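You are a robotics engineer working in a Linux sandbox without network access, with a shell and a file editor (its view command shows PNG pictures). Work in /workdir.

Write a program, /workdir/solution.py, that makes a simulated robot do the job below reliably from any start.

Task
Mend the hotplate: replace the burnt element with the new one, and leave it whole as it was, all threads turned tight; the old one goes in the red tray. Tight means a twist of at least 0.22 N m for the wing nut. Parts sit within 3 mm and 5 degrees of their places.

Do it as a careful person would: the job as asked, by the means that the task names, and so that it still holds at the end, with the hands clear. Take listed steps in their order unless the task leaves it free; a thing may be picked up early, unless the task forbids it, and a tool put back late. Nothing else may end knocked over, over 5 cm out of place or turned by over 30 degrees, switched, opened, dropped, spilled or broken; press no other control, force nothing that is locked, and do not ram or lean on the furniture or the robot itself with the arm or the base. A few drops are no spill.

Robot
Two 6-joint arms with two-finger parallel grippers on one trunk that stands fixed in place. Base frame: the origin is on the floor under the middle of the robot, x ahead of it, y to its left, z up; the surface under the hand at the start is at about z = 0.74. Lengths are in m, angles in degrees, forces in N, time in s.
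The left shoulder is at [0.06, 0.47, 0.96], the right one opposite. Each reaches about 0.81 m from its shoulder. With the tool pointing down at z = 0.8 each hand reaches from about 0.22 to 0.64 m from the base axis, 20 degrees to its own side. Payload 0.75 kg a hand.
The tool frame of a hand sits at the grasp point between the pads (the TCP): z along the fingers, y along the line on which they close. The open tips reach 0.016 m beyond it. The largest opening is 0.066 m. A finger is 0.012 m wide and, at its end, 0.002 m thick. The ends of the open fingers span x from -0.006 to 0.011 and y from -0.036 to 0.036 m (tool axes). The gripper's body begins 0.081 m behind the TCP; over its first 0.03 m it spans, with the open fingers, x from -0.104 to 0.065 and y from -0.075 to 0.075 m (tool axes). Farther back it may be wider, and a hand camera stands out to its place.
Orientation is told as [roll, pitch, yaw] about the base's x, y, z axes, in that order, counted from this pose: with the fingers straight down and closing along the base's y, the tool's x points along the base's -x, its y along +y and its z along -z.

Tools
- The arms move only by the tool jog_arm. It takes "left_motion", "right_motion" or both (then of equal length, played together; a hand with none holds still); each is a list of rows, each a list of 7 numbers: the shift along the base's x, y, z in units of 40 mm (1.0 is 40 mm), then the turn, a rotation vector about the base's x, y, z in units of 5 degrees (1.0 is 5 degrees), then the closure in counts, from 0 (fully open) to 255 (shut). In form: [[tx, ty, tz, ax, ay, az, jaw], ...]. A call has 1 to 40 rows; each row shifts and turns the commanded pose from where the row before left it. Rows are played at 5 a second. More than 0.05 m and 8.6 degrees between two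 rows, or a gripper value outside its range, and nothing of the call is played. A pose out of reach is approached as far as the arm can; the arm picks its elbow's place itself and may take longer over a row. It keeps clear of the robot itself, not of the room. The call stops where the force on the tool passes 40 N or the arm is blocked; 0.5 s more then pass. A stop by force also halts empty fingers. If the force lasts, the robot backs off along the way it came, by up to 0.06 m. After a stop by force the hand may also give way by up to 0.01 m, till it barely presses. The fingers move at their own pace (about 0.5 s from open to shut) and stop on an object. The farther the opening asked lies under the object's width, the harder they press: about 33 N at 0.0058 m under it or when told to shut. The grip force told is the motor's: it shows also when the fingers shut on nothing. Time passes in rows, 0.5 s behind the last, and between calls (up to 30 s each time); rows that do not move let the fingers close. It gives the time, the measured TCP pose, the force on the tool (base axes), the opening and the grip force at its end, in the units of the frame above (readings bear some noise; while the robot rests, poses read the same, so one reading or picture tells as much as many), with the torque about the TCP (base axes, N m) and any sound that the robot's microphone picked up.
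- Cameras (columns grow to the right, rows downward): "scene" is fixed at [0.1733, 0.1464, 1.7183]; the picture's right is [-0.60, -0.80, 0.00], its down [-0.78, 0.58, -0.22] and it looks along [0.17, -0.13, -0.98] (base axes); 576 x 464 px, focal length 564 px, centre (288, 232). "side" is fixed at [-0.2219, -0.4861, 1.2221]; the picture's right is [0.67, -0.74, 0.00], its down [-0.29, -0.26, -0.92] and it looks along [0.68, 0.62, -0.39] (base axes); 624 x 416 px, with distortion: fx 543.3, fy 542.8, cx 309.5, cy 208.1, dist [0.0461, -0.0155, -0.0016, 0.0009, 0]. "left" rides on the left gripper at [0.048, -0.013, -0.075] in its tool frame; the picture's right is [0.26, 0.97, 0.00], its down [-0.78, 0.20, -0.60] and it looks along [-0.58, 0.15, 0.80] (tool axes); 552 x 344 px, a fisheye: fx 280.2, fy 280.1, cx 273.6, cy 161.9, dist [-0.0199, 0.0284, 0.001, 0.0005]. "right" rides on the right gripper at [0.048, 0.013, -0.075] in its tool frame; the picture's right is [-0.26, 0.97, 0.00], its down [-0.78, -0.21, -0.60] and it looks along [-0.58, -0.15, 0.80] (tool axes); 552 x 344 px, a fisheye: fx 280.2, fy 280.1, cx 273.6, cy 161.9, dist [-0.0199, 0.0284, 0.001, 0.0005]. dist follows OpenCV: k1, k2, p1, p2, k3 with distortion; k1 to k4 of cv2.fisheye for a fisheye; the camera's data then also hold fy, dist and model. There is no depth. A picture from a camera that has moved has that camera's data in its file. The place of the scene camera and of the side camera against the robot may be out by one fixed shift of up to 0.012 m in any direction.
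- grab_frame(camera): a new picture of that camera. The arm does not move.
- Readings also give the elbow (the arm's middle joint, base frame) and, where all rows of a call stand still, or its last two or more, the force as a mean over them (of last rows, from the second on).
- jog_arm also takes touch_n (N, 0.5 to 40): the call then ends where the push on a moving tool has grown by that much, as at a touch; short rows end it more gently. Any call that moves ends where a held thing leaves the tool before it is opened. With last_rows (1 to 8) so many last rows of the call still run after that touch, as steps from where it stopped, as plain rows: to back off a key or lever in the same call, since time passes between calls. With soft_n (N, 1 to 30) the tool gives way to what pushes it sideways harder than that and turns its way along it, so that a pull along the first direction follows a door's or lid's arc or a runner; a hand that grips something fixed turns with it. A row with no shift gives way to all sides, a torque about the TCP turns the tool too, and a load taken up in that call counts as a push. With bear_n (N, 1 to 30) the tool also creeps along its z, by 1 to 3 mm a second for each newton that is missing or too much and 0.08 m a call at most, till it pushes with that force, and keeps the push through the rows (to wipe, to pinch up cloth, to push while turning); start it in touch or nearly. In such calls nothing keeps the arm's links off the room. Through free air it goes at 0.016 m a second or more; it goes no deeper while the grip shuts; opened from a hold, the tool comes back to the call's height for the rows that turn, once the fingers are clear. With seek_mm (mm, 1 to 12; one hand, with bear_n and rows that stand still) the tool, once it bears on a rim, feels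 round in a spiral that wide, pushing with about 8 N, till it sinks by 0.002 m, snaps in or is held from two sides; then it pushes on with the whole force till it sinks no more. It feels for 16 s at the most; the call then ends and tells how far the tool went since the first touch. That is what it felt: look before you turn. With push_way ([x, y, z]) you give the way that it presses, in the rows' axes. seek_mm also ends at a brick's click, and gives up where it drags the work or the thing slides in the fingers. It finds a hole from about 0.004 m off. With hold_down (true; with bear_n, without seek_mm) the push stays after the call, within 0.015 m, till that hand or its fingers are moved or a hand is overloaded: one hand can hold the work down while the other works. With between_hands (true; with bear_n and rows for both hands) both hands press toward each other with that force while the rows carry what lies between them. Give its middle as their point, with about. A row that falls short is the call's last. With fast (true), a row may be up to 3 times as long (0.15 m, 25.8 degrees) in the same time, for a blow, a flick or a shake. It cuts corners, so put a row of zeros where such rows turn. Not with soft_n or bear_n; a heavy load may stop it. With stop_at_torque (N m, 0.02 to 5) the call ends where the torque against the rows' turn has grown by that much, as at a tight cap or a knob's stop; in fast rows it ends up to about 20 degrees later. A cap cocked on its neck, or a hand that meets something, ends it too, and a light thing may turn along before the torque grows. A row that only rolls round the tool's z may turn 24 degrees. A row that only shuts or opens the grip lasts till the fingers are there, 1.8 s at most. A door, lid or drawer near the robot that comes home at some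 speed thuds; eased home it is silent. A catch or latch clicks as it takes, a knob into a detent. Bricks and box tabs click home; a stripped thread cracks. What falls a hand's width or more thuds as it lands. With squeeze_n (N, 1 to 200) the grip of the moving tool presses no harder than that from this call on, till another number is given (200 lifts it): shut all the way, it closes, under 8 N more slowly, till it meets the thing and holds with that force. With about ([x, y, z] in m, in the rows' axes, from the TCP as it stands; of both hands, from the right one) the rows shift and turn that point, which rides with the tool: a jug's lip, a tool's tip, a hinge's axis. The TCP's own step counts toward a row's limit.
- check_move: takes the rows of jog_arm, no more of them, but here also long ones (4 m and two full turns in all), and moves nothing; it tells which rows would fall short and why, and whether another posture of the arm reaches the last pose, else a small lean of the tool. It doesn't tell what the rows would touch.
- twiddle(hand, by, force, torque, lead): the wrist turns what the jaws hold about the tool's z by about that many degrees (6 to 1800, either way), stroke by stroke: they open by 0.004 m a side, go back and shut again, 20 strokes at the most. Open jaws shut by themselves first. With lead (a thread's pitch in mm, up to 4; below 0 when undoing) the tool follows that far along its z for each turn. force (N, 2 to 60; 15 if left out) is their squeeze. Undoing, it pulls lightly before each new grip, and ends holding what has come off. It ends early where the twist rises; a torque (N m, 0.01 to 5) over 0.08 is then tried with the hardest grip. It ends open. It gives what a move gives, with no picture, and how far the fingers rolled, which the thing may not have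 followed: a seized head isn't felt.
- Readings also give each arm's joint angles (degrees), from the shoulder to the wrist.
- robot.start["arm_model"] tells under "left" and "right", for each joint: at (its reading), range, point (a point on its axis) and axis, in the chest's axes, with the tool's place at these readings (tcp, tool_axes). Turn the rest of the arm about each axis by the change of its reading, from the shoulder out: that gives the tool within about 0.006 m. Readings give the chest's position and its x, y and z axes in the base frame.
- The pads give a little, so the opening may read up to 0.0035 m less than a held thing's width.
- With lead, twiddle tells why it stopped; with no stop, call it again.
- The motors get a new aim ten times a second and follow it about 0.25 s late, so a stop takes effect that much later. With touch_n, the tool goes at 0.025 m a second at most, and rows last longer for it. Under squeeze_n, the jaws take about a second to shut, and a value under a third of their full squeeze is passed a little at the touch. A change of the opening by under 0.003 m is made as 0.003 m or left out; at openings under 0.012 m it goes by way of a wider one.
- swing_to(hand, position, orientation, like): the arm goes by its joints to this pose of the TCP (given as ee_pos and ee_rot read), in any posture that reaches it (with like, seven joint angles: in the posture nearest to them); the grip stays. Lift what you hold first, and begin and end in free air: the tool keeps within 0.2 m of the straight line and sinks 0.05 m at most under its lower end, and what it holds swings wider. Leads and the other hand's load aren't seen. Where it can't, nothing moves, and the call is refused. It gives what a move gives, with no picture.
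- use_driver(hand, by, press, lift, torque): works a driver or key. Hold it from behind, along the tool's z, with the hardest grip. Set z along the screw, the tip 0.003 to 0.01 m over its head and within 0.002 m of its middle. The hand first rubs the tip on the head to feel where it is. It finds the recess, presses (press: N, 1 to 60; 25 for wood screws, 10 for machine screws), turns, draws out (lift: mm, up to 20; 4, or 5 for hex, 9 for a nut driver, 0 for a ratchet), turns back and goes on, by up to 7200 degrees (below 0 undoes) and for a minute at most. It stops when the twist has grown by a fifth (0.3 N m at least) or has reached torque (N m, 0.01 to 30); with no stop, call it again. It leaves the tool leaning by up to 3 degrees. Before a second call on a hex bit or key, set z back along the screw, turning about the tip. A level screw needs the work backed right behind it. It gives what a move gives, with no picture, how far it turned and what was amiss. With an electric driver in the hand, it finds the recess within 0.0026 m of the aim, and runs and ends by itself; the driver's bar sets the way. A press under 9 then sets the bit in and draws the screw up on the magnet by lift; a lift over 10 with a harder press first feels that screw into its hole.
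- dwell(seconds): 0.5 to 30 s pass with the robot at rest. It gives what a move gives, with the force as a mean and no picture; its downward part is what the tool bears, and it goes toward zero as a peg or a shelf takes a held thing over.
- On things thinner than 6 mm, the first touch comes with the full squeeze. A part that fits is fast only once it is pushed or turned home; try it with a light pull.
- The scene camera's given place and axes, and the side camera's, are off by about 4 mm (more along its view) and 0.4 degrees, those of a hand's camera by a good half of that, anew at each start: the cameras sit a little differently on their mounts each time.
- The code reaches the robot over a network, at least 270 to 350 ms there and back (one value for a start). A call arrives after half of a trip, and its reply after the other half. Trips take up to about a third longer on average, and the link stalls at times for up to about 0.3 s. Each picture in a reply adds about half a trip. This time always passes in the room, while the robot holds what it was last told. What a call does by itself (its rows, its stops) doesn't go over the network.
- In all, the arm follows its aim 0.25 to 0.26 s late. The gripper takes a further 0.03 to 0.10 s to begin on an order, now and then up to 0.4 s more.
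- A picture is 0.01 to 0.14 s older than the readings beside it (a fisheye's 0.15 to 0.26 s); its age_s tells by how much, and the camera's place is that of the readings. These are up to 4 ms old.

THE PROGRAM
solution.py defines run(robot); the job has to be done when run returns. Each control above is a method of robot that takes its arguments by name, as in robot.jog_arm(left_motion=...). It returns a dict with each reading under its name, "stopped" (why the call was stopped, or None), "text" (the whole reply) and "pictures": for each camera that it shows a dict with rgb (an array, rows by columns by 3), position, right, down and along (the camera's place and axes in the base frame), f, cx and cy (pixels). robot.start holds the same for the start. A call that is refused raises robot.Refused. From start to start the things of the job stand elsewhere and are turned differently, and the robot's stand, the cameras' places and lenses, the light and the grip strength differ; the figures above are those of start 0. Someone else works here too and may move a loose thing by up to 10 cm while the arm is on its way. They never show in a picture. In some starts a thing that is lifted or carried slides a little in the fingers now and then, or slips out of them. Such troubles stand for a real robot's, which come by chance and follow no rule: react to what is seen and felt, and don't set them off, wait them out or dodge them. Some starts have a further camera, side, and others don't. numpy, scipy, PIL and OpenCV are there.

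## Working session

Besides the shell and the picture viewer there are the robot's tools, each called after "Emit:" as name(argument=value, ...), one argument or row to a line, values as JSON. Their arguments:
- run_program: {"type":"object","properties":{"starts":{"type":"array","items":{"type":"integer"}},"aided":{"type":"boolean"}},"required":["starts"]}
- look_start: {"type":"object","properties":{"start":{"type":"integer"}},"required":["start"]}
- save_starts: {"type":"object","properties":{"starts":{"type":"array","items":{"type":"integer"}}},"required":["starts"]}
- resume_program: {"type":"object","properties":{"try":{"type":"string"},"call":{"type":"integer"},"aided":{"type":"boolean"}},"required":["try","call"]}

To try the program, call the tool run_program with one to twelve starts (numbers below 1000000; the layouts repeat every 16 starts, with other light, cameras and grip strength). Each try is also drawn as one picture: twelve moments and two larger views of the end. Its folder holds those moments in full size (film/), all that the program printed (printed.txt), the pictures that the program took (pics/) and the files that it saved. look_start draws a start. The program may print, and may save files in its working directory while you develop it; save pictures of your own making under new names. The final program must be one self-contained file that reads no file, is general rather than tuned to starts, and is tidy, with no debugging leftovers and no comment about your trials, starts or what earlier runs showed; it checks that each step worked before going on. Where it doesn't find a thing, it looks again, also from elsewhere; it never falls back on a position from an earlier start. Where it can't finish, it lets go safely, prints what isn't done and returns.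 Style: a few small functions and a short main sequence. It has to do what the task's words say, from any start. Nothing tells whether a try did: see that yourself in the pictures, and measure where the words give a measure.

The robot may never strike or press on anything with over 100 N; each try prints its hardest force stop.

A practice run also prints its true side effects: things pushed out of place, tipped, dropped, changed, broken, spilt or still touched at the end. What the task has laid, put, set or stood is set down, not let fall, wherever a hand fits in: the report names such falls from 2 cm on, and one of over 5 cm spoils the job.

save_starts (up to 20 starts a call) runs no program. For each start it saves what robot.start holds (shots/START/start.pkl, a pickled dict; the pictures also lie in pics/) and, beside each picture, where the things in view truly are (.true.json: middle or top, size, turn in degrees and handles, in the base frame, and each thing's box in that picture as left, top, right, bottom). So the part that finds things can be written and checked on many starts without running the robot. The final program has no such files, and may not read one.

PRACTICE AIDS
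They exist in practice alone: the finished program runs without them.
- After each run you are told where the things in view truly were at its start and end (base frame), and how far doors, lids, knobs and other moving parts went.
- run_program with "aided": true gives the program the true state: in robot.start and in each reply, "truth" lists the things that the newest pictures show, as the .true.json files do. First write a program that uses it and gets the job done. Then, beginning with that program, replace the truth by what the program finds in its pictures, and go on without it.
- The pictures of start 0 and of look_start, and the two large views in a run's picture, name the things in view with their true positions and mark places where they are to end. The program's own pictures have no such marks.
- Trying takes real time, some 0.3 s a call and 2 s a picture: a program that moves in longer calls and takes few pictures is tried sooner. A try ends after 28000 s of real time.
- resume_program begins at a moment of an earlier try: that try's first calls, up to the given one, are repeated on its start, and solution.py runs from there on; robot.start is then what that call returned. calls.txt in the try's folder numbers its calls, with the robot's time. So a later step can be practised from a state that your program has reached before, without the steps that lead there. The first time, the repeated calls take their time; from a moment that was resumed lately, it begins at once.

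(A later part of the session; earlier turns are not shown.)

```bash
cd /workdir && wc -l src/*.py dev/*.py && cat src/a_geom.py src/b_shape.py
```

```text
   79 src/a_geom.py
   76 src/b_shape.py
  185 src/c_view.py
   46 src/c_wsearch.py
  127 src/d_parts.py
  297 src/e_hand.py
  183 src/f_bench.py
  206 src/g_move.py
   82 src/h_job.py
    7 dev/build.py
   50 dev/calib.py
   15 dev/crop.py
   21 dev/grid.py
   29 dev/lib.py
   42 dev/log.py
   30 dev/models.py
   12 dev/mont.py
   17 dev/summ.py
   56 dev/trace.py
   24 dev/x1.py
   54 dev/x2.py
   28 dev/x3.py
   74 dev/x4.py
   24 dev/x5.py
   22 dev/x6.py
   50 dev/x7.py
   27 dev/x8.py
   15 dev/xh.py
 1878 total
"""Mends the hotplate: nuts and cover off, burnt element into the tray, new one in, cover and nuts on again."""
from collections import namedtuple

import cv2
import numpy as np
from scipy.optimize import linprog
from scipy.spatial import ConvexHull
from scipy.spatial.transform import Rotation

MM = 0.001


# ---------------------------------------------------------------- poses (4 x 4 matrices; metres and degrees)

def pose(xyz=(0, 0, 0), turn=(0, 0, 0)):
    """The pose at xyz, turned by a rotation vector."""
    matrix = np.eye(4)
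    matrix[:3, :3] = cv2.Rodrigues(np.radians(np.array(turn, float)))[0]
    matrix[:3, 3] = xyz
    return matrix


def at(x=0.0, y=0.0, z=0.0, yaw=0.0):
    return pose((x, y, z), (0, 0, yaw))


def inv(matrix):
    return np.linalg.inv(matrix)


def carry(matrix, points):
    return np.asarray(points) @ matrix[:3, :3].T + matrix[:3, 3]


def carry_each(matrices, points):
    return points @ matrices[:, :3, :3].transpose(0, 2, 1) + matrices[:, None, :3, 3]


def turn_of(matrix):
    return Rotation.from_matrix(matrix[:3, :3]).as_rotvec(degrees=True)


def yaw_of(matrix):
    return np.degrees(np.arctan2(matrix[..., 1, 0], matrix[..., 0, 0]))


def tilt_of(matrix):
    return np.degrees(np.arccos(np.clip(matrix[..., 2, 2], -1, 1)))


def wrap(angle, period=360):
    return (angle + period / 2) % period - period / 2


def unit(vectors):
    return vectors / np.maximum(np.linalg.norm(vectors, axis=-1, keepdims=True), 1e-12)


def gap(goal, now):
    """Shift and turn, along the base's axes, from one pose to another."""
    return np.concatenate([goal[:3, 3] - now[:3, 3], turn_of(goal @ inv(now))])


def near(one, other, distance, angle):
    twist = gap(one, other)
    return np.linalg.norm(twist[:3]) < distance and np.linalg.norm(twist[3:]) < angle


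def nudged(place, twist):
    result = pose(turn=twist[3:]) @ place
    result[:3, 3] = place[:3, 3] + twist[:3]
    return result


def raised(place, height):
    return at(z=height) @ place


DOWN = pose(turn=(0, 180, 0))


# ---------------------------------------------------------------- shapes: painted convex pieces, sized in mm

PAINT = dict(board=(115, 115, 112), steel=(122, 123, 121), teal=(68, 97, 108), label=(185, 170, 75),
             knob=(55, 44, 42), brass=(135, 105, 35), white=(195, 195, 182), scorched=(88, 70, 62),
             soot=(28, 25, 25), copper=(150, 85, 42), finger=(30, 30, 29), red=(150, 45, 40),
             hole=(75, 75, 72), wood=(150, 115, 72), mirror=(0, 0, 0))


class Shape:
    """Convex pieces, each given as (paint, corners), with sample points along their edges."""

    def __init__(self, pieces, spacing=2.0):
        self.pieces = [np.asarray(corners, float) * MM for _, corners in pieces]
        self.paint = np.array([PAINT[paint] for paint, _ in pieces], float)
        planes, samples = [], []
        for number, corners in enumerate(self.pieces):
            hull = ConvexHull(corners)
            planes.append(hull.equations[np.unique(hull.equations.round(6), axis=0, return_index=True)[1]])
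            for face, k in zip(*np.nonzero(hull.neighbors > np.arange(len(hull.neighbors))[:, None])):
                normals = hull.equations[[face, hull.neighbors[face, k]], :3]
                if normals[0] @ normals[1] < 0.9999:
                    a, b = hull.points[np.delete(hull.simplices[face], k)]
                    count = max(1, round(np.linalg.norm(b - a) / MM / spacing))
                    samples += [(*(a + (b - a) * (i + 0.5) / count), *unit(b - a), *normals.ravel(), number)
                                for i in range(count)]
        self.planes = np.vstack(planes).astype(np.float32)
        self.first = np.cumsum([0] + [len(p) for p in planes[:-1]])
        samples = np.array(samples)
        self.points, self.ways, self.piece = samples[:, :3], samples[:, 3:6], samples[:, 12].astype(int)
        self.normals = samples[:, 6:12].reshape(-1, 2, 3)
        self.sketch = self.spread_out(80)

    def spread_out(self, count):
        """So many of the samples, as far apart as can be."""
        chosen, apart = [], np.linalg.norm(self.points - self.points.mean(axis=0), axis=1)
        for _ in range(count):
            chosen.append(self.points[apart.argmax()])
            apart = np.minimum(apart, np.linalg.norm(self.points - chosen[-1], axis=1))
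        return np.array(chosen)

    def rim(self, eye):
        """Which samples lie on the outline of their piece, seen from eye."""
        facing = np.einsum('ijk,ik->ij', self.normals, eye - self.points) > 0
        return np.nonzero(facing[:, 0] != facing[:, 1])[0]

    def hit(self, eye, rays):
        """How far each ray goes till it meets a piece, and that piece's paint."""
        slope = rays.astype(np.float32) @ self.planes[:, :3].T
        slope[np.abs(slope) < 1e-9] = 1e-9
        reach = -(self.planes[:, :3] @ eye + self.planes[:, 3]).astype(np.float32) / slope
        enter = np.maximum.reduceat(np.where(slope < 0, reach, 0), self.first, axis=1)
        leave = np.minimum.reduceat(np.where(slope > 0, reach, np.inf), self.first, axis=1)
        enter[enter >= leave] = np.inf
        return enter.min(axis=1), self.paint[enter.argmin(axis=1)]


def box(xs, ys, zs):
    return [(x, y, z) for x in xs for y in ys for z in zs]


def lathe(profile, x=0.0, y=0.0, sides=24):
    """Corners of a round piece from its (radius, height) profile."""
    angles = np.arange(sides) * 2 * np.pi / sides
    return [(x + r * np.cos(a), y + r * np.sin(a), z) for r, z in profile for a in angles]


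def tube(path, radius):
    """Pieces of a round tube along a level path."""
    path = np.asarray(path, float)
    sideways = unit(np.cross((0, 0, 1), np.gradient(path, axis=0)))
    angles = np.arange(10) * np.pi / 5
    rings = [p + radius * (np.outer(np.cos(angles), s) + np.outer(np.sin(angles), (0, 0, 1)))
             for p, s in zip(path, sideways)]
    return [np.vstack(pair) for pair in zip(rings, rings[1:])]
```

```bash
cd /workdir && cat src/c_view.py src/c_wsearch.py
```

```text
# ---------------------------------------------------------------- pictures

class View:
    """One picture with its lens; points and rays are in the camera's own frame."""

    def __init__(self, picture):
        self.rgb = np.asarray(picture['rgb'], np.float32)
        self.told = np.eye(4)
        self.told[:3] = np.column_stack([picture[k] for k in ('right', 'down', 'along', 'position')])
        self.told = pose(self.told[:3, 3], turn_of(self.told))
        self.focal = np.array([picture['f'], picture.get('fy', picture['f'])])
        self.centre = np.array([picture['cx'], picture['cy']])
        self.dist = np.array(picture.get('dist', np.zeros(5)), float)
        self.fisheye = picture.get('model') == 'fisheye'
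        self.rgb *= self.balance()

    def balance(self):
        """Gains that give the grey surfaces the board's colour."""
        pixels = self.rgb[::4, ::4].reshape(-1, 3)
        pixels = pixels[(pixels.min(axis=1) > 55) & (pixels.max(axis=1) < 190)]
        grey = np.ones(3)
        for spread in (0.22, 0.12, 0.06):
            shares = pixels / grey
            near = pixels[np.abs(shares / shares.mean(axis=1, keepdims=True) - 1).max(axis=1) < spread]
            if len(near) < 100:
                break
            grey = np.median(near, axis=0)
        return (PAINT['board'] / grey if grey[0] > 1 else grey).astype(np.float32)

    def bend(self, angles):
        """Distance from the picture's centre, in focal lengths, of rays at these angles off the axis."""
        if self.fisheye:
            return angles * np.polyval([*self.dist[::-1], 1], angles ** 2)
        flat = np.tan(np.minimum(angles, 1.0))
        return flat * np.polyval([*self.dist[[4, 1, 0]], 1], flat ** 2)

    def project(self, points):
        angles = np.arctan2(np.linalg.norm(points[..., :2], axis=-1), points[..., 2])
        return self.centre + self.focal * unit(points[..., :2]) * self.bend(angles)[..., None]

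    def rays(self, pixels):
        flat = (pixels - self.centre) / self.focal
        table = np.linspace(0, 1.5 if self.fisheye else 1.0, 400)
        angles = np.interp(np.linalg.norm(flat, axis=-1), self.bend(table), table)[..., None]
        return np.concatenate([unit(flat) * np.sin(angles), np.cos(angles)], axis=-1)

    def inside(self, pixels, margin=3):
        within = ((pixels > margin) & (pixels < np.array(self.rgb.shape[1::-1]) - 1 - margin)).all(axis=-1)
        return within & (np.linalg.norm((pixels - self.centre) / self.focal, axis=-1) < 1.05)

    def sample(self, pixels):
        return cv2.remap(self.rgb, pixels.astype(np.float32), None, cv2.INTER_LINEAR,
                         borderMode=cv2.BORDER_REPLICATE)


def first_hit(scene, rays):
    """Distance and paint of what each ray meets in a scene, a list of (shape, pose in the camera's frame)."""
    depth, paint = np.full(len(rays), np.inf), np.tile(np.array(PAINT['board'], float), (len(rays), 1))
    for shape, place in scene:
        reach, colour = shape.hit(inv(place)[:3, 3], rays @ place[:3, :3])
        nearer = reach < depth
        depth[nearer], paint[nearer] = reach[nearer], colour[nearer]
    return depth, paint


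class Outline:
    """The visible outline of some shapes: points, the way out in the picture, and the change of colour there."""

    def __init__(self, view, shapes, others=(), most=700):
        points, ways, outs, paints = [], [], [], []
        for shape, place in shapes:
            rim = shape.rim(inv(place)[:3, 3])
            points.append(carry(place, shape.points[rim]))
            ways.append(shape.ways[rim] @ place[:3, :3].T)
            outs.append(shape.normals[rim].sum(axis=1) @ place[:3, :3].T)
            paints.append(shape.paint[shape.piece[rim]])
        points, ways, outs, paints = map(np.vstack, (points, ways, outs, paints))
        keep = np.nonzero(view.inside(view.project(points)))[0]
        keep = keep[np.linspace(0, len(keep) - 1, min(len(keep), 2 * most)).astype(int)]
        points, ways, outs, paints = points[keep], ways[keep], outs[keep], paints[keep]
        pixels, far = view.project(points), np.linalg.norm(points, axis=1)
        across = unit(view.project(points + 1e-4 * ways) - pixels)[:, ::-1] * (1, -1)
        across *= np.sign(np.sum(across * (view.project(points + 1e-4 * outs) - pixels), axis=1))[:, None]
        scene = [*shapes, *others]
        near_in, paint_in = first_hit(scene, view.rays(pixels - 0.8 * across))
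        near_out, paint_out = first_hit(scene, view.rays(pixels + 1.5 * across))
        same = (paint_out == paints).all(axis=1)
        seen = (paint_in == paints).all(axis=1) & (np.abs(near_in - far) < 0.008 + 0.02 * far)
        seen &= near_out > far + np.where(same, 0.008, -0.003 - 0.01 * far)
        seen &= ~same | (paints == PAINT['steel']).all(axis=1)
        seen &= paints.any(axis=1)
        paint_out[~paint_out.any(axis=1)] = PAINT['steel']
        self.points, self.across, step = points[seen], across[seen], (paints - paint_out)[seen]
        self.plain = np.abs(step).max(axis=1, initial=0) < 15
        step[self.plain] = 30
        tint = step - 0.75 * step.mean(axis=1, keepdims=True)
        self.tint = tint / np.sum(tint * step, axis=1, keepdims=True)

    def edges(self, view, pixels, reach):
        """Offsets across the outline, and how strongly the expected change of colour shows at each."""
        offsets = np.arange(-reach - 1.5, reach + 1.6, 0.5)
        colours = view.sample(pixels[:, None] + offsets[:, None] * self.across[:, None])
        signal = np.einsum('ijk,ik->ij', colours, self.tint)
        drop = (signal[:, :-4] + signal[:, 1:-3] - signal[:, 3:-1] - signal[:, 4:]) / 2
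        drop[self.plain] = np.abs(drop[self.plain])
        return offsets[2:-2], drop

    def match(self, view, pixels, reach):
        """Offset of the best edge within reach of each point, and a weight for it."""
        offsets, drop = self.edges(view, pixels, reach)
        peak = (drop[:, 1:-1] >= drop[:, :-2]) & (drop[:, 1:-1] > drop[:, 2:])
        merit = peak * np.tanh(2 * drop[:, 1:-1]) * np.exp(-(offsets[1:-1] / (reach + 1)) ** 2)
        best, rows = merit.argmax(axis=1) + 1, np.arange(len(drop))
        before, top, after = (drop[rows, best + k] for k in (-1, 0, 1))
        fine = np.clip(0.25 * (after - before) / np.maximum(2 * top - before - after, 1e-6), -0.25, 0.25)
        weight = np.clip((top - 0.08) / 0.2, 0, 1) * peak[rows, best - 1]
        return offsets[best] + fine, weight * np.where(self.plain, 0.4, 1)


class Fit:
    """Moves shapes as one body till their outline lies on the picture's edges.

    Each column of spread is one way in which they may be off, in the frame pivot: three lengths, three angles.
    motion is the result in the camera's frame, share the part of the outline found, count its number of points.
    """

    def __init__(self, view, shapes, others, pivot, spread, reaches=(10, 6, 3, 2), begin=None):
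        self.view, self.pivot = view, pivot
        self.spread = np.diag(spread) if np.ndim(spread) == 1 else spread
        self.amount = np.zeros(self.spread.shape[1]) if begin is None else begin
        self.sureness, self.share, self.count = np.eye(len(self.amount)), 0.0, 0
        for reach in reaches:
            outline = Outline(view, [(shape, self.motion @ place) for shape, place in shapes], others)
            self.share, self.count = 0.0, len(outline.points)
            if self.count < 8:
                break
            points = carry(inv(self.motion), outline.points)
            for _ in range(3):
                self.improve(outline, points, reach)

    @property
    def motion(self):
        return self.moved(self.spread @ self.amount)

    @property
    def merit(self):
        return self.share * self.count / (self.count + 30)

    def moved(self, twist):
        return self.pivot @ pose(twist[:3], twist[3:]) @ inv(self.pivot)

    def improve(self, outline, points, reach):
        twist, nudges = self.spread @ self.amount, np.array([1e-6] * 3 + [1e-3] * 3)
        pixels = self.view.project(carry(self.moved(twist), points))
        miss, weight = outline.match(self.view, pixels, reach)
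        shifts = [self.view.project(carry(self.moved(twist + nudge), points)) - pixels for nudge in np.diag(nudges)]
        slope = np.sum(np.array(shifts) * outline.across, axis=2).T / nudges @ self.spread
        step = np.zeros(len(self.amount))
        for scale in (0.6, 0.4, 0.25):
            trust = weight / (1 + ((miss - slope @ step) / (scale * reach)) ** 2) ** 2 / (0.5 + 0.25 * reach) ** 2
            self.sureness = slope.T @ (trust[:, None] * slope) + np.eye(len(step))
            step = np.linalg.solve(self.sureness, slope.T @ (trust * miss) - self.amount)
        self.amount = self.amount + step
        counted = np.where(outline.plain, 0.2, 1)
        self.share = np.sum(counted * (weight > 0.15) * (np.abs(miss - slope @ step) < 1.0)) / counted.sum()


NARROW, WIDE = (8, 4, 2, 2), (28, 20, 12, 6, 3, 2)


def best_fit(fits, good=0.7):
    """The best of some fits; it goes no further than the first good one."""
    best = None
    for fit in fits:
        if not best or fit.merit > best.merit + 0.03:
            best = fit
        if best.share > good and best.count > 40:
            break
    return best


def seen_by(camera, things):
    return [(thing.shape, camera @ thing.place) for thing in things]


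def hues(colours):
    """Colours as two hues and a brightness, counted from the board's."""
    logs = np.log(np.asarray(colours, np.float32) + 12) - np.log(np.array(PAINT['board'], np.float32) + 12)
    return np.stack([logs[..., 0] - logs[..., 1], logs[..., 2] - logs[..., 1], 0.3 * logs.mean(axis=-1)], axis=-1)


def likeness(colours, paint):
    """How much colours look like a paint rather than the board, from 0 to 1."""
    seen, wanted = hues(colours), hues(paint)
    along = seen @ wanted / (wanted @ wanted)
    aside = np.linalg.norm((seen - along[..., None] * wanted) * (1, 1, 0.4), axis=-1)
    return np.clip(2 * along - 0.3, 0, 1) * np.exp(-(aside / (0.06 + 0.25 * np.linalg.norm(wanted))) ** 2)


def stencils(shape, place, cell):
    """For each telling paint of a shape: its height, and a top view that is positive on it and negative around it."""
    count = int(np.abs(carry(place, shape.points)[:, :2]).max() * 1.2 / cell) + 6
    grid = np.stack(np.meshgrid(*[np.arange(-count, count + 1) * cell] * 2, [-20.0], indexing='ij'), -1)[:, :, 0]
    depth, paints = first_hit([(shape, at(z=-20 - place[2, 3]) @ place)], unit(grid.reshape(-1, 3)))
    heights = (20 + place[2, 3] - depth * 20 / np.linalg.norm(grid, axis=-1).ravel()).reshape(grid.shape[:2])
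    for paint in np.unique(paints[paints.any(axis=1)], axis=0):
        mask = np.float32((paints == paint).all(axis=1).reshape(heights.shape))
        if np.linalg.norm(hues(paint)) > 0.1 and mask.sum() > 12:
            around = cv2.dilate(mask, np.ones((7, 7))) - cv2.dilate(mask, np.ones((3, 3)))
            weight = mask.sum() ** 0.3
            yield paint, np.median(heights[mask > 0]), weight * (mask / mask.sum() - 0.8 * around / around.sum())


def search(view, camera, shape, lying, period, count=4, cell=2.5 * MM):
    """Likely places of a shape in a picture, best first; lying is its pose when it lies at the base frame's axis."""
    ground = np.stack(np.meshgrid(np.arange(0.08, 0.72, cell), np.arange(-0.6, 0.75, cell), [0.0], indexing='ij'),
                      axis=-1)[:, :, 0]
    yaws = np.arange(0, period, 8)
    scores = np.zeros((len(yaws), *ground.shape[:2]), np.float32)
    for paint, height, stencil in stencils(shape, lying, cell):
        pixels = view.project(carry(camera, ground + (0, 0, height)))
        layer = np.float32(likeness(view.sample(pixels), paint) * view.inside(pixels))
        for score, yaw in zip(scores, yaws):
            turn = cv2.getRotationMatrix2D((len(stencil) // 2,) * 2, yaw, 1)
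            score += cv2.filter2D(layer, -1, cv2.warpAffine(stencil, turn, stencil.shape))
    for _ in range(count):
        k, i, j = np.unravel_index(scores.argmax(), scores.shape)
        yield at(*ground[i, j], yaws[k]) @ lying
        scores[np.abs(wrap(yaws - yaws[k], period)) < 30, max(i - 8, 0):i + 9, max(j - 8, 0):j + 9] = -1
```

```bash
cd /workdir && cat src/d_parts.py src/e_hand.py
```

```text
# ---------------------------------------------------------------- the parts
# The hotplate's frame stands on the board under the cover's middle, with the socket toward -x.
# Cover, elements and board are drawn where they belong in that frame; nuts and tray have theirs at their feet.

TABLE_TOP, BOARD_TOP = 0.740, 0.752
STUD_Y = (68 * MM, -68 * MM)
COVER_TOP, THREAD_TOP, PITCH = 43 * MM, 50.7 * MM, 1.25 * MM
TRAY_ON_BOARD = at(-20 * MM, -367 * MM)


def element_shape(plug_paint, tube_paint):
    arc = np.radians(np.linspace(-159.5, 159.5, 25))
    leg = [(-92, 9.1), (-54, 9.1), (-51, 10)]
    path = [(x, -y) for x, y in leg] + [(46.4 * np.cos(a), 46.4 * np.sin(a)) for a in arc] + leg[::-1]
    return Shape([(plug_paint, box((-113.2, -91.8), (-18.7, 18.7), (30, 52.3)))]
                 + [('mirror', lathe([(2, 18), (2, 30)], -102.5, y, sides=6)) for y in (-9, 9)]
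                 + [(tube_paint, piece) for piece in tube([(x, y, 34) for x, y in path], 3.85)], 1.5)


def tray_shape():
    def posts(radius, z):
        return [(np.sign(np.cos(corner)) * 100 + radius * np.cos(corner + a),
                 np.sign(np.sin(corner)) * 57.5 + radius * np.sin(corner + a), z)
                for corner in np.radians([45, 135, 225, 315]) for a in np.radians([-45, 0, 45])]

    wall = np.stack([posts(4, 0), posts(10, 27), posts(10, 30), posts(7, 30), posts(2, 4)], axis=1)
    return Shape([('red', posts(4, 0) + posts(4, 4))]
                 + [('red', np.vstack(pair)) for pair in zip(wall, np.roll(wall, 1, axis=0))])


BASE = Shape([('teal', box((-128, 88), (-77.3, 77.3), (0, 8)) + box((-113.3, 73.3), (-92, 92), (0, 8))),
              ('label', box((-116.3, -96), (29, 81.2), (8, 8.3))),
              ('white', box((-115, -90), (-21.6, 21.6), (8, 30))),
              ('mirror', lathe([(80, 8), (80, 38)], sides=48))]
             + [('steel', lathe([(4, 38), (4, 59), (2.5, 62)], y=y / MM, sides=16)) for y in STUD_Y])
COVER = Shape([('steel', lathe([(79.8, 38), (79.8, 42.6)], sides=72)),
               ('mirror', lathe([(6.5, 43), (6.5, 54)], sides=12)),
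               ('knob', lathe([(13.9, 54), (13.9, 69.2), (10.8, 72.5)]))]
              + [('hole', lathe([(4.8, 42.6), (4.8, 42.7)], y=y / MM, sides=32)) for y in STUD_Y])
WING = [(7, 0.5), (18.4, 10.3), (18.8, 20.7), (12.3, 21), (7, 12.3)]
NUT = Shape([('brass', lathe([(7.9, 0), (7.9, 9.8)]))]
            + [('brass', [(x, side * y, z) for y, z in WING for x in (-1.6, 1.6)]) for side in (-1, 1)], 1.0)
NEW, BURNT, TRAY = element_shape('white', 'copper'), element_shape('scorched', 'soot'), tray_shape()
BOARD = Shape([('board', box((-215, 135), (-440, 440), (-12, 0))), ('wood', box((-58, -50), (-242, -198), (0, 16)))]
              + [('wood', box((-25, 85), (y - 4, y + 4), (0, 16))) for y in (-190, -250)])
LEAFLET_ROOM = Shape([('mirror', box((140 + 14 * k, 400), (-440, 440), (0, 40 * (k + 1)))) for k in range(7)], 50)
FINGER = Shape([('finger', box((-1.5, 8.4), (0, 1.75), (16,)) + box((-21.9, 20.2), (5.5, 26), (-42,)))])
KNUCKLE = Shape([('mirror', box((-26, 25), (3, 31), (-70, -37)))])
GRIPPER_BODY = Shape([('mirror', box((-35, 35), (-75, 75), (-170, -81))),
                      ('mirror', box((-115, -35), (-28, 28), (-140, -88))),
                      ('mirror', box((35, 66), (-30, 30), (-100, -62)))], 10)

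Grip = namedtuple('Grip', 'tool width bother')
PAD = at(z=-9 * MM)  # the tool frame, seen from the middle of the pads
LEANS = (0, 4, -4, 8, -8, 13, -13, 19, -19, 26, -26, 34, -34)


def grips(x, z, width, yaws):
    """Ways to hold a thing with the pads at (x, 0, z) of its frame; yaws tells how much bother each yaw is."""
    return [Grip(at(x * MM, 0, z * MM, yaw) @ pose(turn=(0, lean, 0)) @ DOWN @ PAD, width * MM,
                 bother + (lean / 10) ** 2) for yaw, bother in yaws.items() for lean in LEANS]


ELEMENT_GRIPS = grips(-102.5, 41, 37.4, {0: 0, 180: 3}) + grips(-102.5, 47, 21.4, {90: 4, -90: 4})
COVER_GRIPS = grips(0, 60, 27.4, {0: 0, 180: 0, 30: 2, -30: 2, 150: 2, -150: 2})
NUT_GRIPS = grips(0, 13, 37.0, {0: 0, 180: 0})


class Thing:
    """Something on the bench. It rides with what it is on, a hand or another thing.

    period is the turn after which it looks the same; depth is how far it rises from its seat till it is free,
    and effort the most force that this or the way back may take.
    """

    def __init__(self, name, shape, period=360, ways=(), depth=0.0, effort=8):
        self.name, self.shape, self.period, self.grips = name, shape, period, ways
        self.depth, self.effort = depth, effort
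        self.on = self.local = self.seat = None
        self.lying = raised(Relief([]).rested(shape, at()), BOARD_TOP - TABLE_TOP)

    @property
    def place(self):
        """Its pose in the base frame, or None while that is unknown."""
        if self.on:
            return None if self.on.place is None else self.on.place @ self.local
        return self.local

    def set(self, place, on):
        self.on, self.local = on, inv(on.place) @ place if on else place


class Relief:
    """The height of some things over a grid on the table, each thing widened by a margin."""
    CELL, CORNER, SIZE = 2 * MM, np.array([0.0, -0.9]), (450, 900)

    def __init__(self, things, margin=0.0):
        self.top = np.full(self.SIZE, TABLE_TOP, np.float32)
        pieces = [carry(thing.place, corners) for thing in things for corners in thing.shape.pieces]
        for corners in sorted(pieces, key=lambda corners: corners[:, 2].max()):
            cv2.fillConvexPoly(self.top, cv2.convexHull(self.cells(corners)[:, ::-1].copy()), corners[:, 2].max())
        disc = cv2.getStructuringElement(cv2.MORPH_ELLIPSE, (2 * round(margin / self.CELL) + 1,) * 2)
        self.bare = cv2.erode(np.uint8(np.abs(self.top - BOARD_TOP) < MM), disc) > 0
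        self.top = cv2.dilate(self.top, disc)

    def cells(self, points):
        cells = np.rint((points[..., :2] - self.CORNER) / self.CELL)
        return np.clip(cells, 0, np.array(self.SIZE) - 1).astype(np.int32)

    def read(self, layer, points):
        cells = self.cells(points)
        return layer[cells[..., 0], cells[..., 1]]

    def dip(self, points):
        """How deep the deepest of these points lies in the things."""
        return (self.read(self.top, points) - points[..., 2]).max(axis=-1)

    def rested(self, shape, place):
        """Where a shape comes to rest if it is lowered from above this place."""
        points = carry(place, np.vstack([shape.points[::5], *shape.pieces]))
        middle = carry(place, shape.sketch.mean(axis=0))
        levers = np.column_stack([np.ones(len(points)), points[:, 1] - middle[1], middle[0] - points[:, 0]])
        rise, *tilt = linprog([1, 0, 0], -levers, points[:, 2] - self.read(self.top, points),
                              bounds=[(None, None), (-0.35, 0.35), (-0.35, 0.35)]).x
        return pose(middle + (0, 0, rise), np.degrees([*tilt, 0])) @ pose(-middle) @ place


# ---------------------------------------------------------------- one arm

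JOINTS = [0, 1, 3, 4, 5, 6]
STIFFNESS = np.radians([160, 250, 500, 90, 110, 10])  # N m for each degree that a joint lags
ROW = np.array([0.04] * 3 + [5] * 3)
FULL_WIDTH = 0.066
REACH = 0.588  # of the wrist from the shoulder, short of a straight elbow


class Trouble(Exception):
    """A step did not work out."""


class Arm:
    """The geometry of one arm."""

    def __init__(self, start, side):
        model = start['arm_model'][side]
        chest = pose(start['chest position'])
        chest[:3, :3] = np.transpose(start['chest axes'])
        self.zero, self.limits = np.array(model['at'])[JOINTS], np.array(model['range'])[JOINTS]
        self.axes = unit(np.array(model['axis'])[JOINTS] @ chest[:3, :3].T)
        self.points = carry(chest, np.array(model['point'])[JOINTS])
        self.rest = told_pose(start, side)
        self.shoulder, self.wrist_in_tool = self.points[1], np.append(carry(inv(self.rest), self.points[4]), 1)
        self.roll_sign = np.sign(self.axes[5] @ self.rest[:3, 2])

    def chain(self, joints):
        """Tool pose at these joint angles, and how it shifts and turns for each degree of each joint."""
        link, axes, points = np.eye(4), [], []
        for axis, point, angle in zip(self.axes, self.points, joints - self.zero):
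            axes.append(link[:3, :3] @ axis)
            points.append(carry(link, point))
            link = link @ pose(point, axis * angle) @ pose(-point)
        tool = link @ self.rest
        return tool, np.vstack([np.radians(np.cross(axes, tool[:3, 3] - points)).T, np.transpose(axes)])

    def wrist(self, tool):
        """Where the wrist is, seen from the shoulder."""
        return (tool @ self.wrist_in_tool)[..., :3] - self.shoulder

    def bearing(self, tool):
        wrist = self.wrist(tool)
        return np.degrees(np.arctan2(wrist[..., 1], wrist[..., 0]))

    def solve(self, tool):
        """Joint angles for a tool pose, with the elbow up and the wrist not flipped."""
        waist = self.zero[0] + wrap(self.bearing(tool) - self.bearing(self.rest)) * self.axes[0, 2]
        joints = np.array([waist, 25, 85, 0, 70, 0])
        joints[5] = turn_of(inv(self.chain(joints)[0]) @ tool)[2] * self.roll_sign
        for _ in range(20):
            now, slope = self.chain(joints)
            miss = gap(tool, now)
            if np.abs(miss / ROW).max() < 2e-4:
                joints[5] = wrap(joints[5])
                return joints
            step = np.linalg.lstsq(slope, miss, rcond=None)[0]
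            joints += step * min(1, 35 / np.abs(step).max())
        raise Trouble('a pose is out of reach')

    def slope(self, tool):
        return self.chain(self.solve(tool))[1]

    def lag(self, tool, way):
        """How far each joint comes to rest behind its command when it moves this way (-1, 0 or 1)."""
        reach = np.linalg.norm((tool[:3, 3] - self.shoulder)[:2])
        return np.array([0, -3.1 * reach, -0.2, 0, 0, 0]) + way * np.array([0.08, 2.1 * reach, 0.3, 0.12, 0.2, 0.15])

    def line(self, start, goal, pace):
        """Poses along a straight line; the wrist rolls the way that its range allows."""
        spin = (self.solve(goal)[5] - self.solve(start)[5]) * self.roll_sign
        spin += wrap(turn_of(inv(start) @ goal)[2] - spin)
        twist = gap(goal @ at(yaw=-spin), start)
        count = np.ceil(max(np.linalg.norm(twist[:3]) / pace, (np.linalg.norm(twist[3:]) + abs(spin)) / 8.4, 1))
        return [nudged(start, twist * t) @ at(yaw=spin * t) for t in np.arange(1, count + 1) / count]

    def facing(self, point, offset):
        """A tool pose, offset from a point, that is turned away from the shoulder and leans only as reach needs."""
        bearing = np.degrees(np.arctan2(*(point - self.shoulder)[1::-1]))
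        for lean in range(45):
            tool = at(*point, bearing) @ pose(turn=(0, -lean, 0)) @ DOWN @ offset
            if np.linalg.norm(self.wrist(tool)) < REACH - 3 * MM:
                return tool
        raise Trouble('a place is out of reach')

    def at_height(self, tool, height):
        """A tool pose raised to a height, and drawn in as far as reach needs."""
        tool = raised(tool, max(0, height - tool[2, 3]))
        wrist = self.wrist(tool)
        excess = max(0, np.linalg.norm(wrist[:2]) - np.sqrt(REACH ** 2 - wrist[2] ** 2))
        return at(*-excess * unit(wrist[:2])) @ tool

    def strain(self, tools):
        """How awkward each of some tool poses is for the arm; infinite where it can't work."""
        wrists = self.wrist(tools)
        stretch = np.linalg.norm(wrists + (0, 0, 0.025), axis=-1)
        roll, tilt = wrap(yaw_of(tools @ DOWN) - self.bearing(tools)), tilt_of(tools @ DOWN)
        strain = (np.maximum(stretch - 0.555, 0) / 0.02) ** 2 + (roll / 110) ** 2 + (tilt / 14) ** 2
        return np.where((stretch < REACH) & (stretch > 0.26) & (np.abs(roll) < 150) & (tilt < 45), strain, np.inf)


def told_pose(reply, side):
    turn = Rotation.from_euler('xyz', reply[f'{side}_ee_rot'], degrees=True).as_rotvec(degrees=True)
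    return pose(reply[f'{side}_ee_pos'], turn) @ DOWN


def finger_poses(width):
    return [np.diag([1, side, 1, 1]) @ at(y=width / 2) for side in (1, -1)]


def gripper_points(width):
    """Points on the gripper, in the tool frame."""
    finger = np.vstack([FINGER.sketch[:24], KNUCKLE.sketch[:12]])
    return np.vstack([GRIPPER_BODY.sketch] + [carry(side, finger) for side in finger_poses(width)])


class Hand:
    """An arm with its gripper and camera. Poses given to it are true ones; it corrects its own readings."""

    def __init__(self, robot, side):
        self.robot, self.side, self.reply, self.arm = robot, side, robot.start, Arm(robot.start, side)
        self.place = self.reading = self.command = self.arm.rest
        self.offsets = np.zeros(9)
        self.doubt = np.diag([1.5, 1, 1, 4, 1.5, 1.5, 0.008, 0.008, 0.008]) ** 2
        self.bias, self.jaw = np.zeros(6), 0
        self.mount = self.told_mount = inv(View(robot.start['pictures'][side]).told) @ self.reading
        self.home = at(0.27, 0.96 * self.arm.shoulder[1], BOARD_TOP + 0.19) @ DOWN
        self.load = self.hold = None
        self.in_step = self.calibrated = self.located = False

    def __getitem__(self, name):
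        return np.array(self.reply[f'{self.side}_{name}'], float)

    def call(self, tool, **arguments):
        try:
            self.reply = getattr(self.robot, tool)(**arguments)
        except self.robot.Refused as refusal:
            self.in_step = False
            raise Trouble(f'{tool} was refused: {refusal}') from refusal
        self.take_reading(told_pose(self.reply, self.side))

    def error_slope(self, tool):
        """How the true pose differs from the reading: by an offset in each joint, and by a shift."""
        return np.hstack([self.arm.slope(tool), np.eye(6)[:, :3]])

    def take_reading(self, reading):
        self.reading, self.place = reading, nudged(reading, self.error_slope(reading) @ self.offsets)

    def reading_for(self, goal):
        """What the pose will read when the tool is truly at goal."""
        reading = goal
        for _ in range(2):
            reading = nudged(goal, -self.error_slope(reading) @ self.offsets)
        return reading

    def aim(self, reading, way):
        """The command under which the arm, coming this way, gets to a reading."""
        return nudged(reading, self.arm.slope(reading) @ (self.arm.lag(reading, way) + self.bias))

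    def get_in_step(self):
        """Gives the arm a known command again, after a stop; it needs free air."""
        if not self.in_step:
            self.bias = np.zeros(6)
            command = self.aim(self.reading, 0)
            position = command[:3, 3].round(4)
            angles = Rotation.from_matrix((command @ DOWN)[:3, :3]).as_euler('xyz', degrees=True)
            self.call('swing_to', hand=self.side, position=position.tolist(), orientation=angles.tolist(),
                      like=self['joint angles'].tolist())
            self.command, self.in_step = pose(position, turn_of(command)), True

    def play(self, steps, rest=2, **options):
        """Plays rows, each a commanded pose or an opening of the fingers; returns why it was stopped, if it was."""
        rows, commands = [], [self.command]
        for step in [*steps, *[None] * rest]:
            if np.ndim(step) == 0 and step is not None:
                self.jaw = round(255 * (1 - min(step, FULL_WIDTH) / FULL_WIDTH))
            commands.append(pose(step[:3, 3].round(4), turn_of(step)) if np.ndim(step) else commands[-1])
            rows.append([*(gap(commands[-1], commands[-2]) / ROW).round(6).tolist(), self.jaw])
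        for first in range(0, len(rows), 40):
            self.call('jog_arm', **{f'{self.side}_motion': rows[first:first + 40]}, **options)
            self.command = commands[min(first + 40, len(rows))]
            stopped = self.reply['stopped'] or 'out of reach' in self.reply['text'] and 'it fell short'
            if stopped:
                self.command, self.in_step = self.reading, False
            if self.load and self['grip_width'] < self.hold.width - 6 * MM:
                lost = self.load
                self.let_go(None)
                raise Trouble(f'the {lost.name} slipped out of the fingers')
            if stopped:
                return stopped
        return None

    def let_go(self, onto):
        self.load.set(self.load.place, onto)
        self.load = None

    def go(self, *goals, pace=0.03):
        """Moves along straight lines through true poses."""
        readings = [self.reading] + [self.reading_for(goal) for goal in goals]
        ways = np.clip(np.diff([self.arm.solve(reading) for reading in readings], axis=0) / 0.3, -1, 1)
        commands = [self.command] + [self.aim(*pair) for pair in zip(readings[1:], ways)]
        stopped = self.play([row for ends in zip(commands, commands[1:]) for row in self.arm.line(*ends, pace)])
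        if stopped:
            raise Trouble(f'the {self.side} hand was held up: {stopped}')

    def settle(self, goal, within=0.5 * MM, tries=10):
        """Brings the tool to a nearby goal. The wrist sticks and slips, so the last bit is left to the big joints."""
        for attempt in range(tries):
            miss = gap(goal, self.place)
            aligned = np.linalg.norm(miss[3:]) < (1200 if attempt < 3 else 2000) * within
            if aligned and np.linalg.norm(miss[:3] * (1, 1, 0.4)) < within:
                return
            slope, before = self.arm.slope(self.reading), self.arm.solve(self.reading)
            turns = np.zeros(6)
            if aligned:
                turns[:3] = np.linalg.solve(slope[:3, :3], miss[:3])
                if abs(miss[2]) < within and abs(turns[1]) < 0.15:
                    turns[:3] = np.insert(np.linalg.solve(slope[:2, [0, 2]], miss[:2]), 1, 0)
            else:
                turns = np.linalg.solve(slope, miss)
            way = np.sign(turns) * (np.abs(turns) > 0.025)
            if self.play(self.arm.line(self.command, self.aim(nudged(self.reading, slope @ turns), way), 0.02)):
                break
            short = turns - wrap(self.arm.solve(self.reading) - before)
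            self.bias = np.clip(self.bias + 0.7 * np.abs(way) * np.clip(short, -0.4, 0.4), -1, 1)
        if not near(goal, self.place, 3 * MM, 3):
            self.in_step = False
            raise Trouble(f'the {self.side} hand does not get to its place')

    def force(self, goal, limit, step=3 * MM):
        """Pushes or pulls the tool straight up or down to goal, ever harder up to limit; returns what is left."""
        effort, left = 0.0, (goal - self.place)[2, 3]
        sign = np.sign(left)
        while left * sign > 0 and effort < 1.5 * limit + 6 and -sign * self['contact_force'][2] < limit + 4:
            here, there = (self.reading_for(raised(goal, -left + ahead)) for ahead in (0, sign * step))
            slope = self.arm.slope(there)
            way = np.clip((self.arm.solve(there) - self.arm.solve(here)) / 0.2, -1, 1)
            give = slope @ (np.degrees(slope[2] * sign * effort) / STIFFNESS)
            stopped = self.play(self.arm.line(self.command, nudged(self.aim(there, way), give), 4 * MM))
            gone, left = sign * (left - (goal - self.place)[2, 3]), (goal - self.place)[2, 3]
            effort = max(0.0, effort + 5 * (1 - gone / (0.6 * step)))
            if stopped:
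                break
        return left * sign

    def ease(self):
        """Stops pressing, and stays where it is."""
        self.play(self.arm.line(self.command, self.aim(self.reading, 0), 8 * MM))

    def rolls(self, angle, pace=22, rise=0.0):
        """Rows that roll the wrist alone, counterclockwise from above for a positive angle."""
        count = max(1, np.ceil(abs(angle) / pace))
        return [raised(self.command, rise * t) @ at(yaw=-angle * t) for t in np.arange(1, count + 1) / count]

    def grip(self, width):
        self.play([width], rest=4)
        return float(self['grip_width'])

    def fingers(self, shapes=(FINGER, KNUCKLE)):
        """The fingers, in the camera's frame."""
        return [(shape, self.mount @ side) for shape in shapes for side in finger_poses(float(self['grip_width']))]

    @property
    def camera(self):
        """From the base frame to the camera's."""
        return self.mount @ inv(self.place)

    def picture(self):
        view = View(self.robot.grab_frame(camera=self.side)['pictures'][self.side])
        self.take_reading(view.told @ self.told_mount)
        return view

    def calibrate(self, view):
        """Finds how the camera sits on its mount from the fingers in its picture."""
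        found = Fit(view, self.fingers([FINGER]), self.fingers([KNUCKLE]), self.told_mount,
                    [2 * MM, 2 * MM, 3 * MM, 0.2, 0.2, 0.2], (20, 12, 6, 3, 2, 2))
        if found.share > 0.85:
            self.mount, self.calibrated = found.motion @ self.mount, True

    def locate(self, view, landmarks, others, shifts=((0, 0),)):
        """Corrects the readings by things whose places are known; shifts say how far off these may seem to be."""
        camera, pivot = self.camera, pose(self.place[:3, 3])
        root = np.linalg.cholesky(self.doubt + np.diag([0.1] * 3 + [0.2] * 3 + [0.3 * MM] * 3) ** 2)
        spread = -self.error_slope(self.reading) @ root
        lever = landmarks[0].place[:3, 3] - pivot[:3, 3]
        seeming = (spread[:3] + np.radians(np.cross(spread[3:].T, lever)).T)[:2]
        found = best_fit(Fit(view, seen_by(camera, landmarks), self.fingers() + seen_by(camera, others),
                             camera @ pivot, spread, reaches, np.linalg.pinv(seeming) @ shift)
                         for shift in shifts for reaches in (NARROW, WIDE))
        if found.share > 0.55 and found.count > 60:
            self.offsets = self.offsets + root @ found.amount
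            self.doubt = root @ inv(np.eye(9) * 0.9 + found.sureness * 0.1) @ root.T
            self.take_reading(self.reading)
            self.located = True
        return found
```

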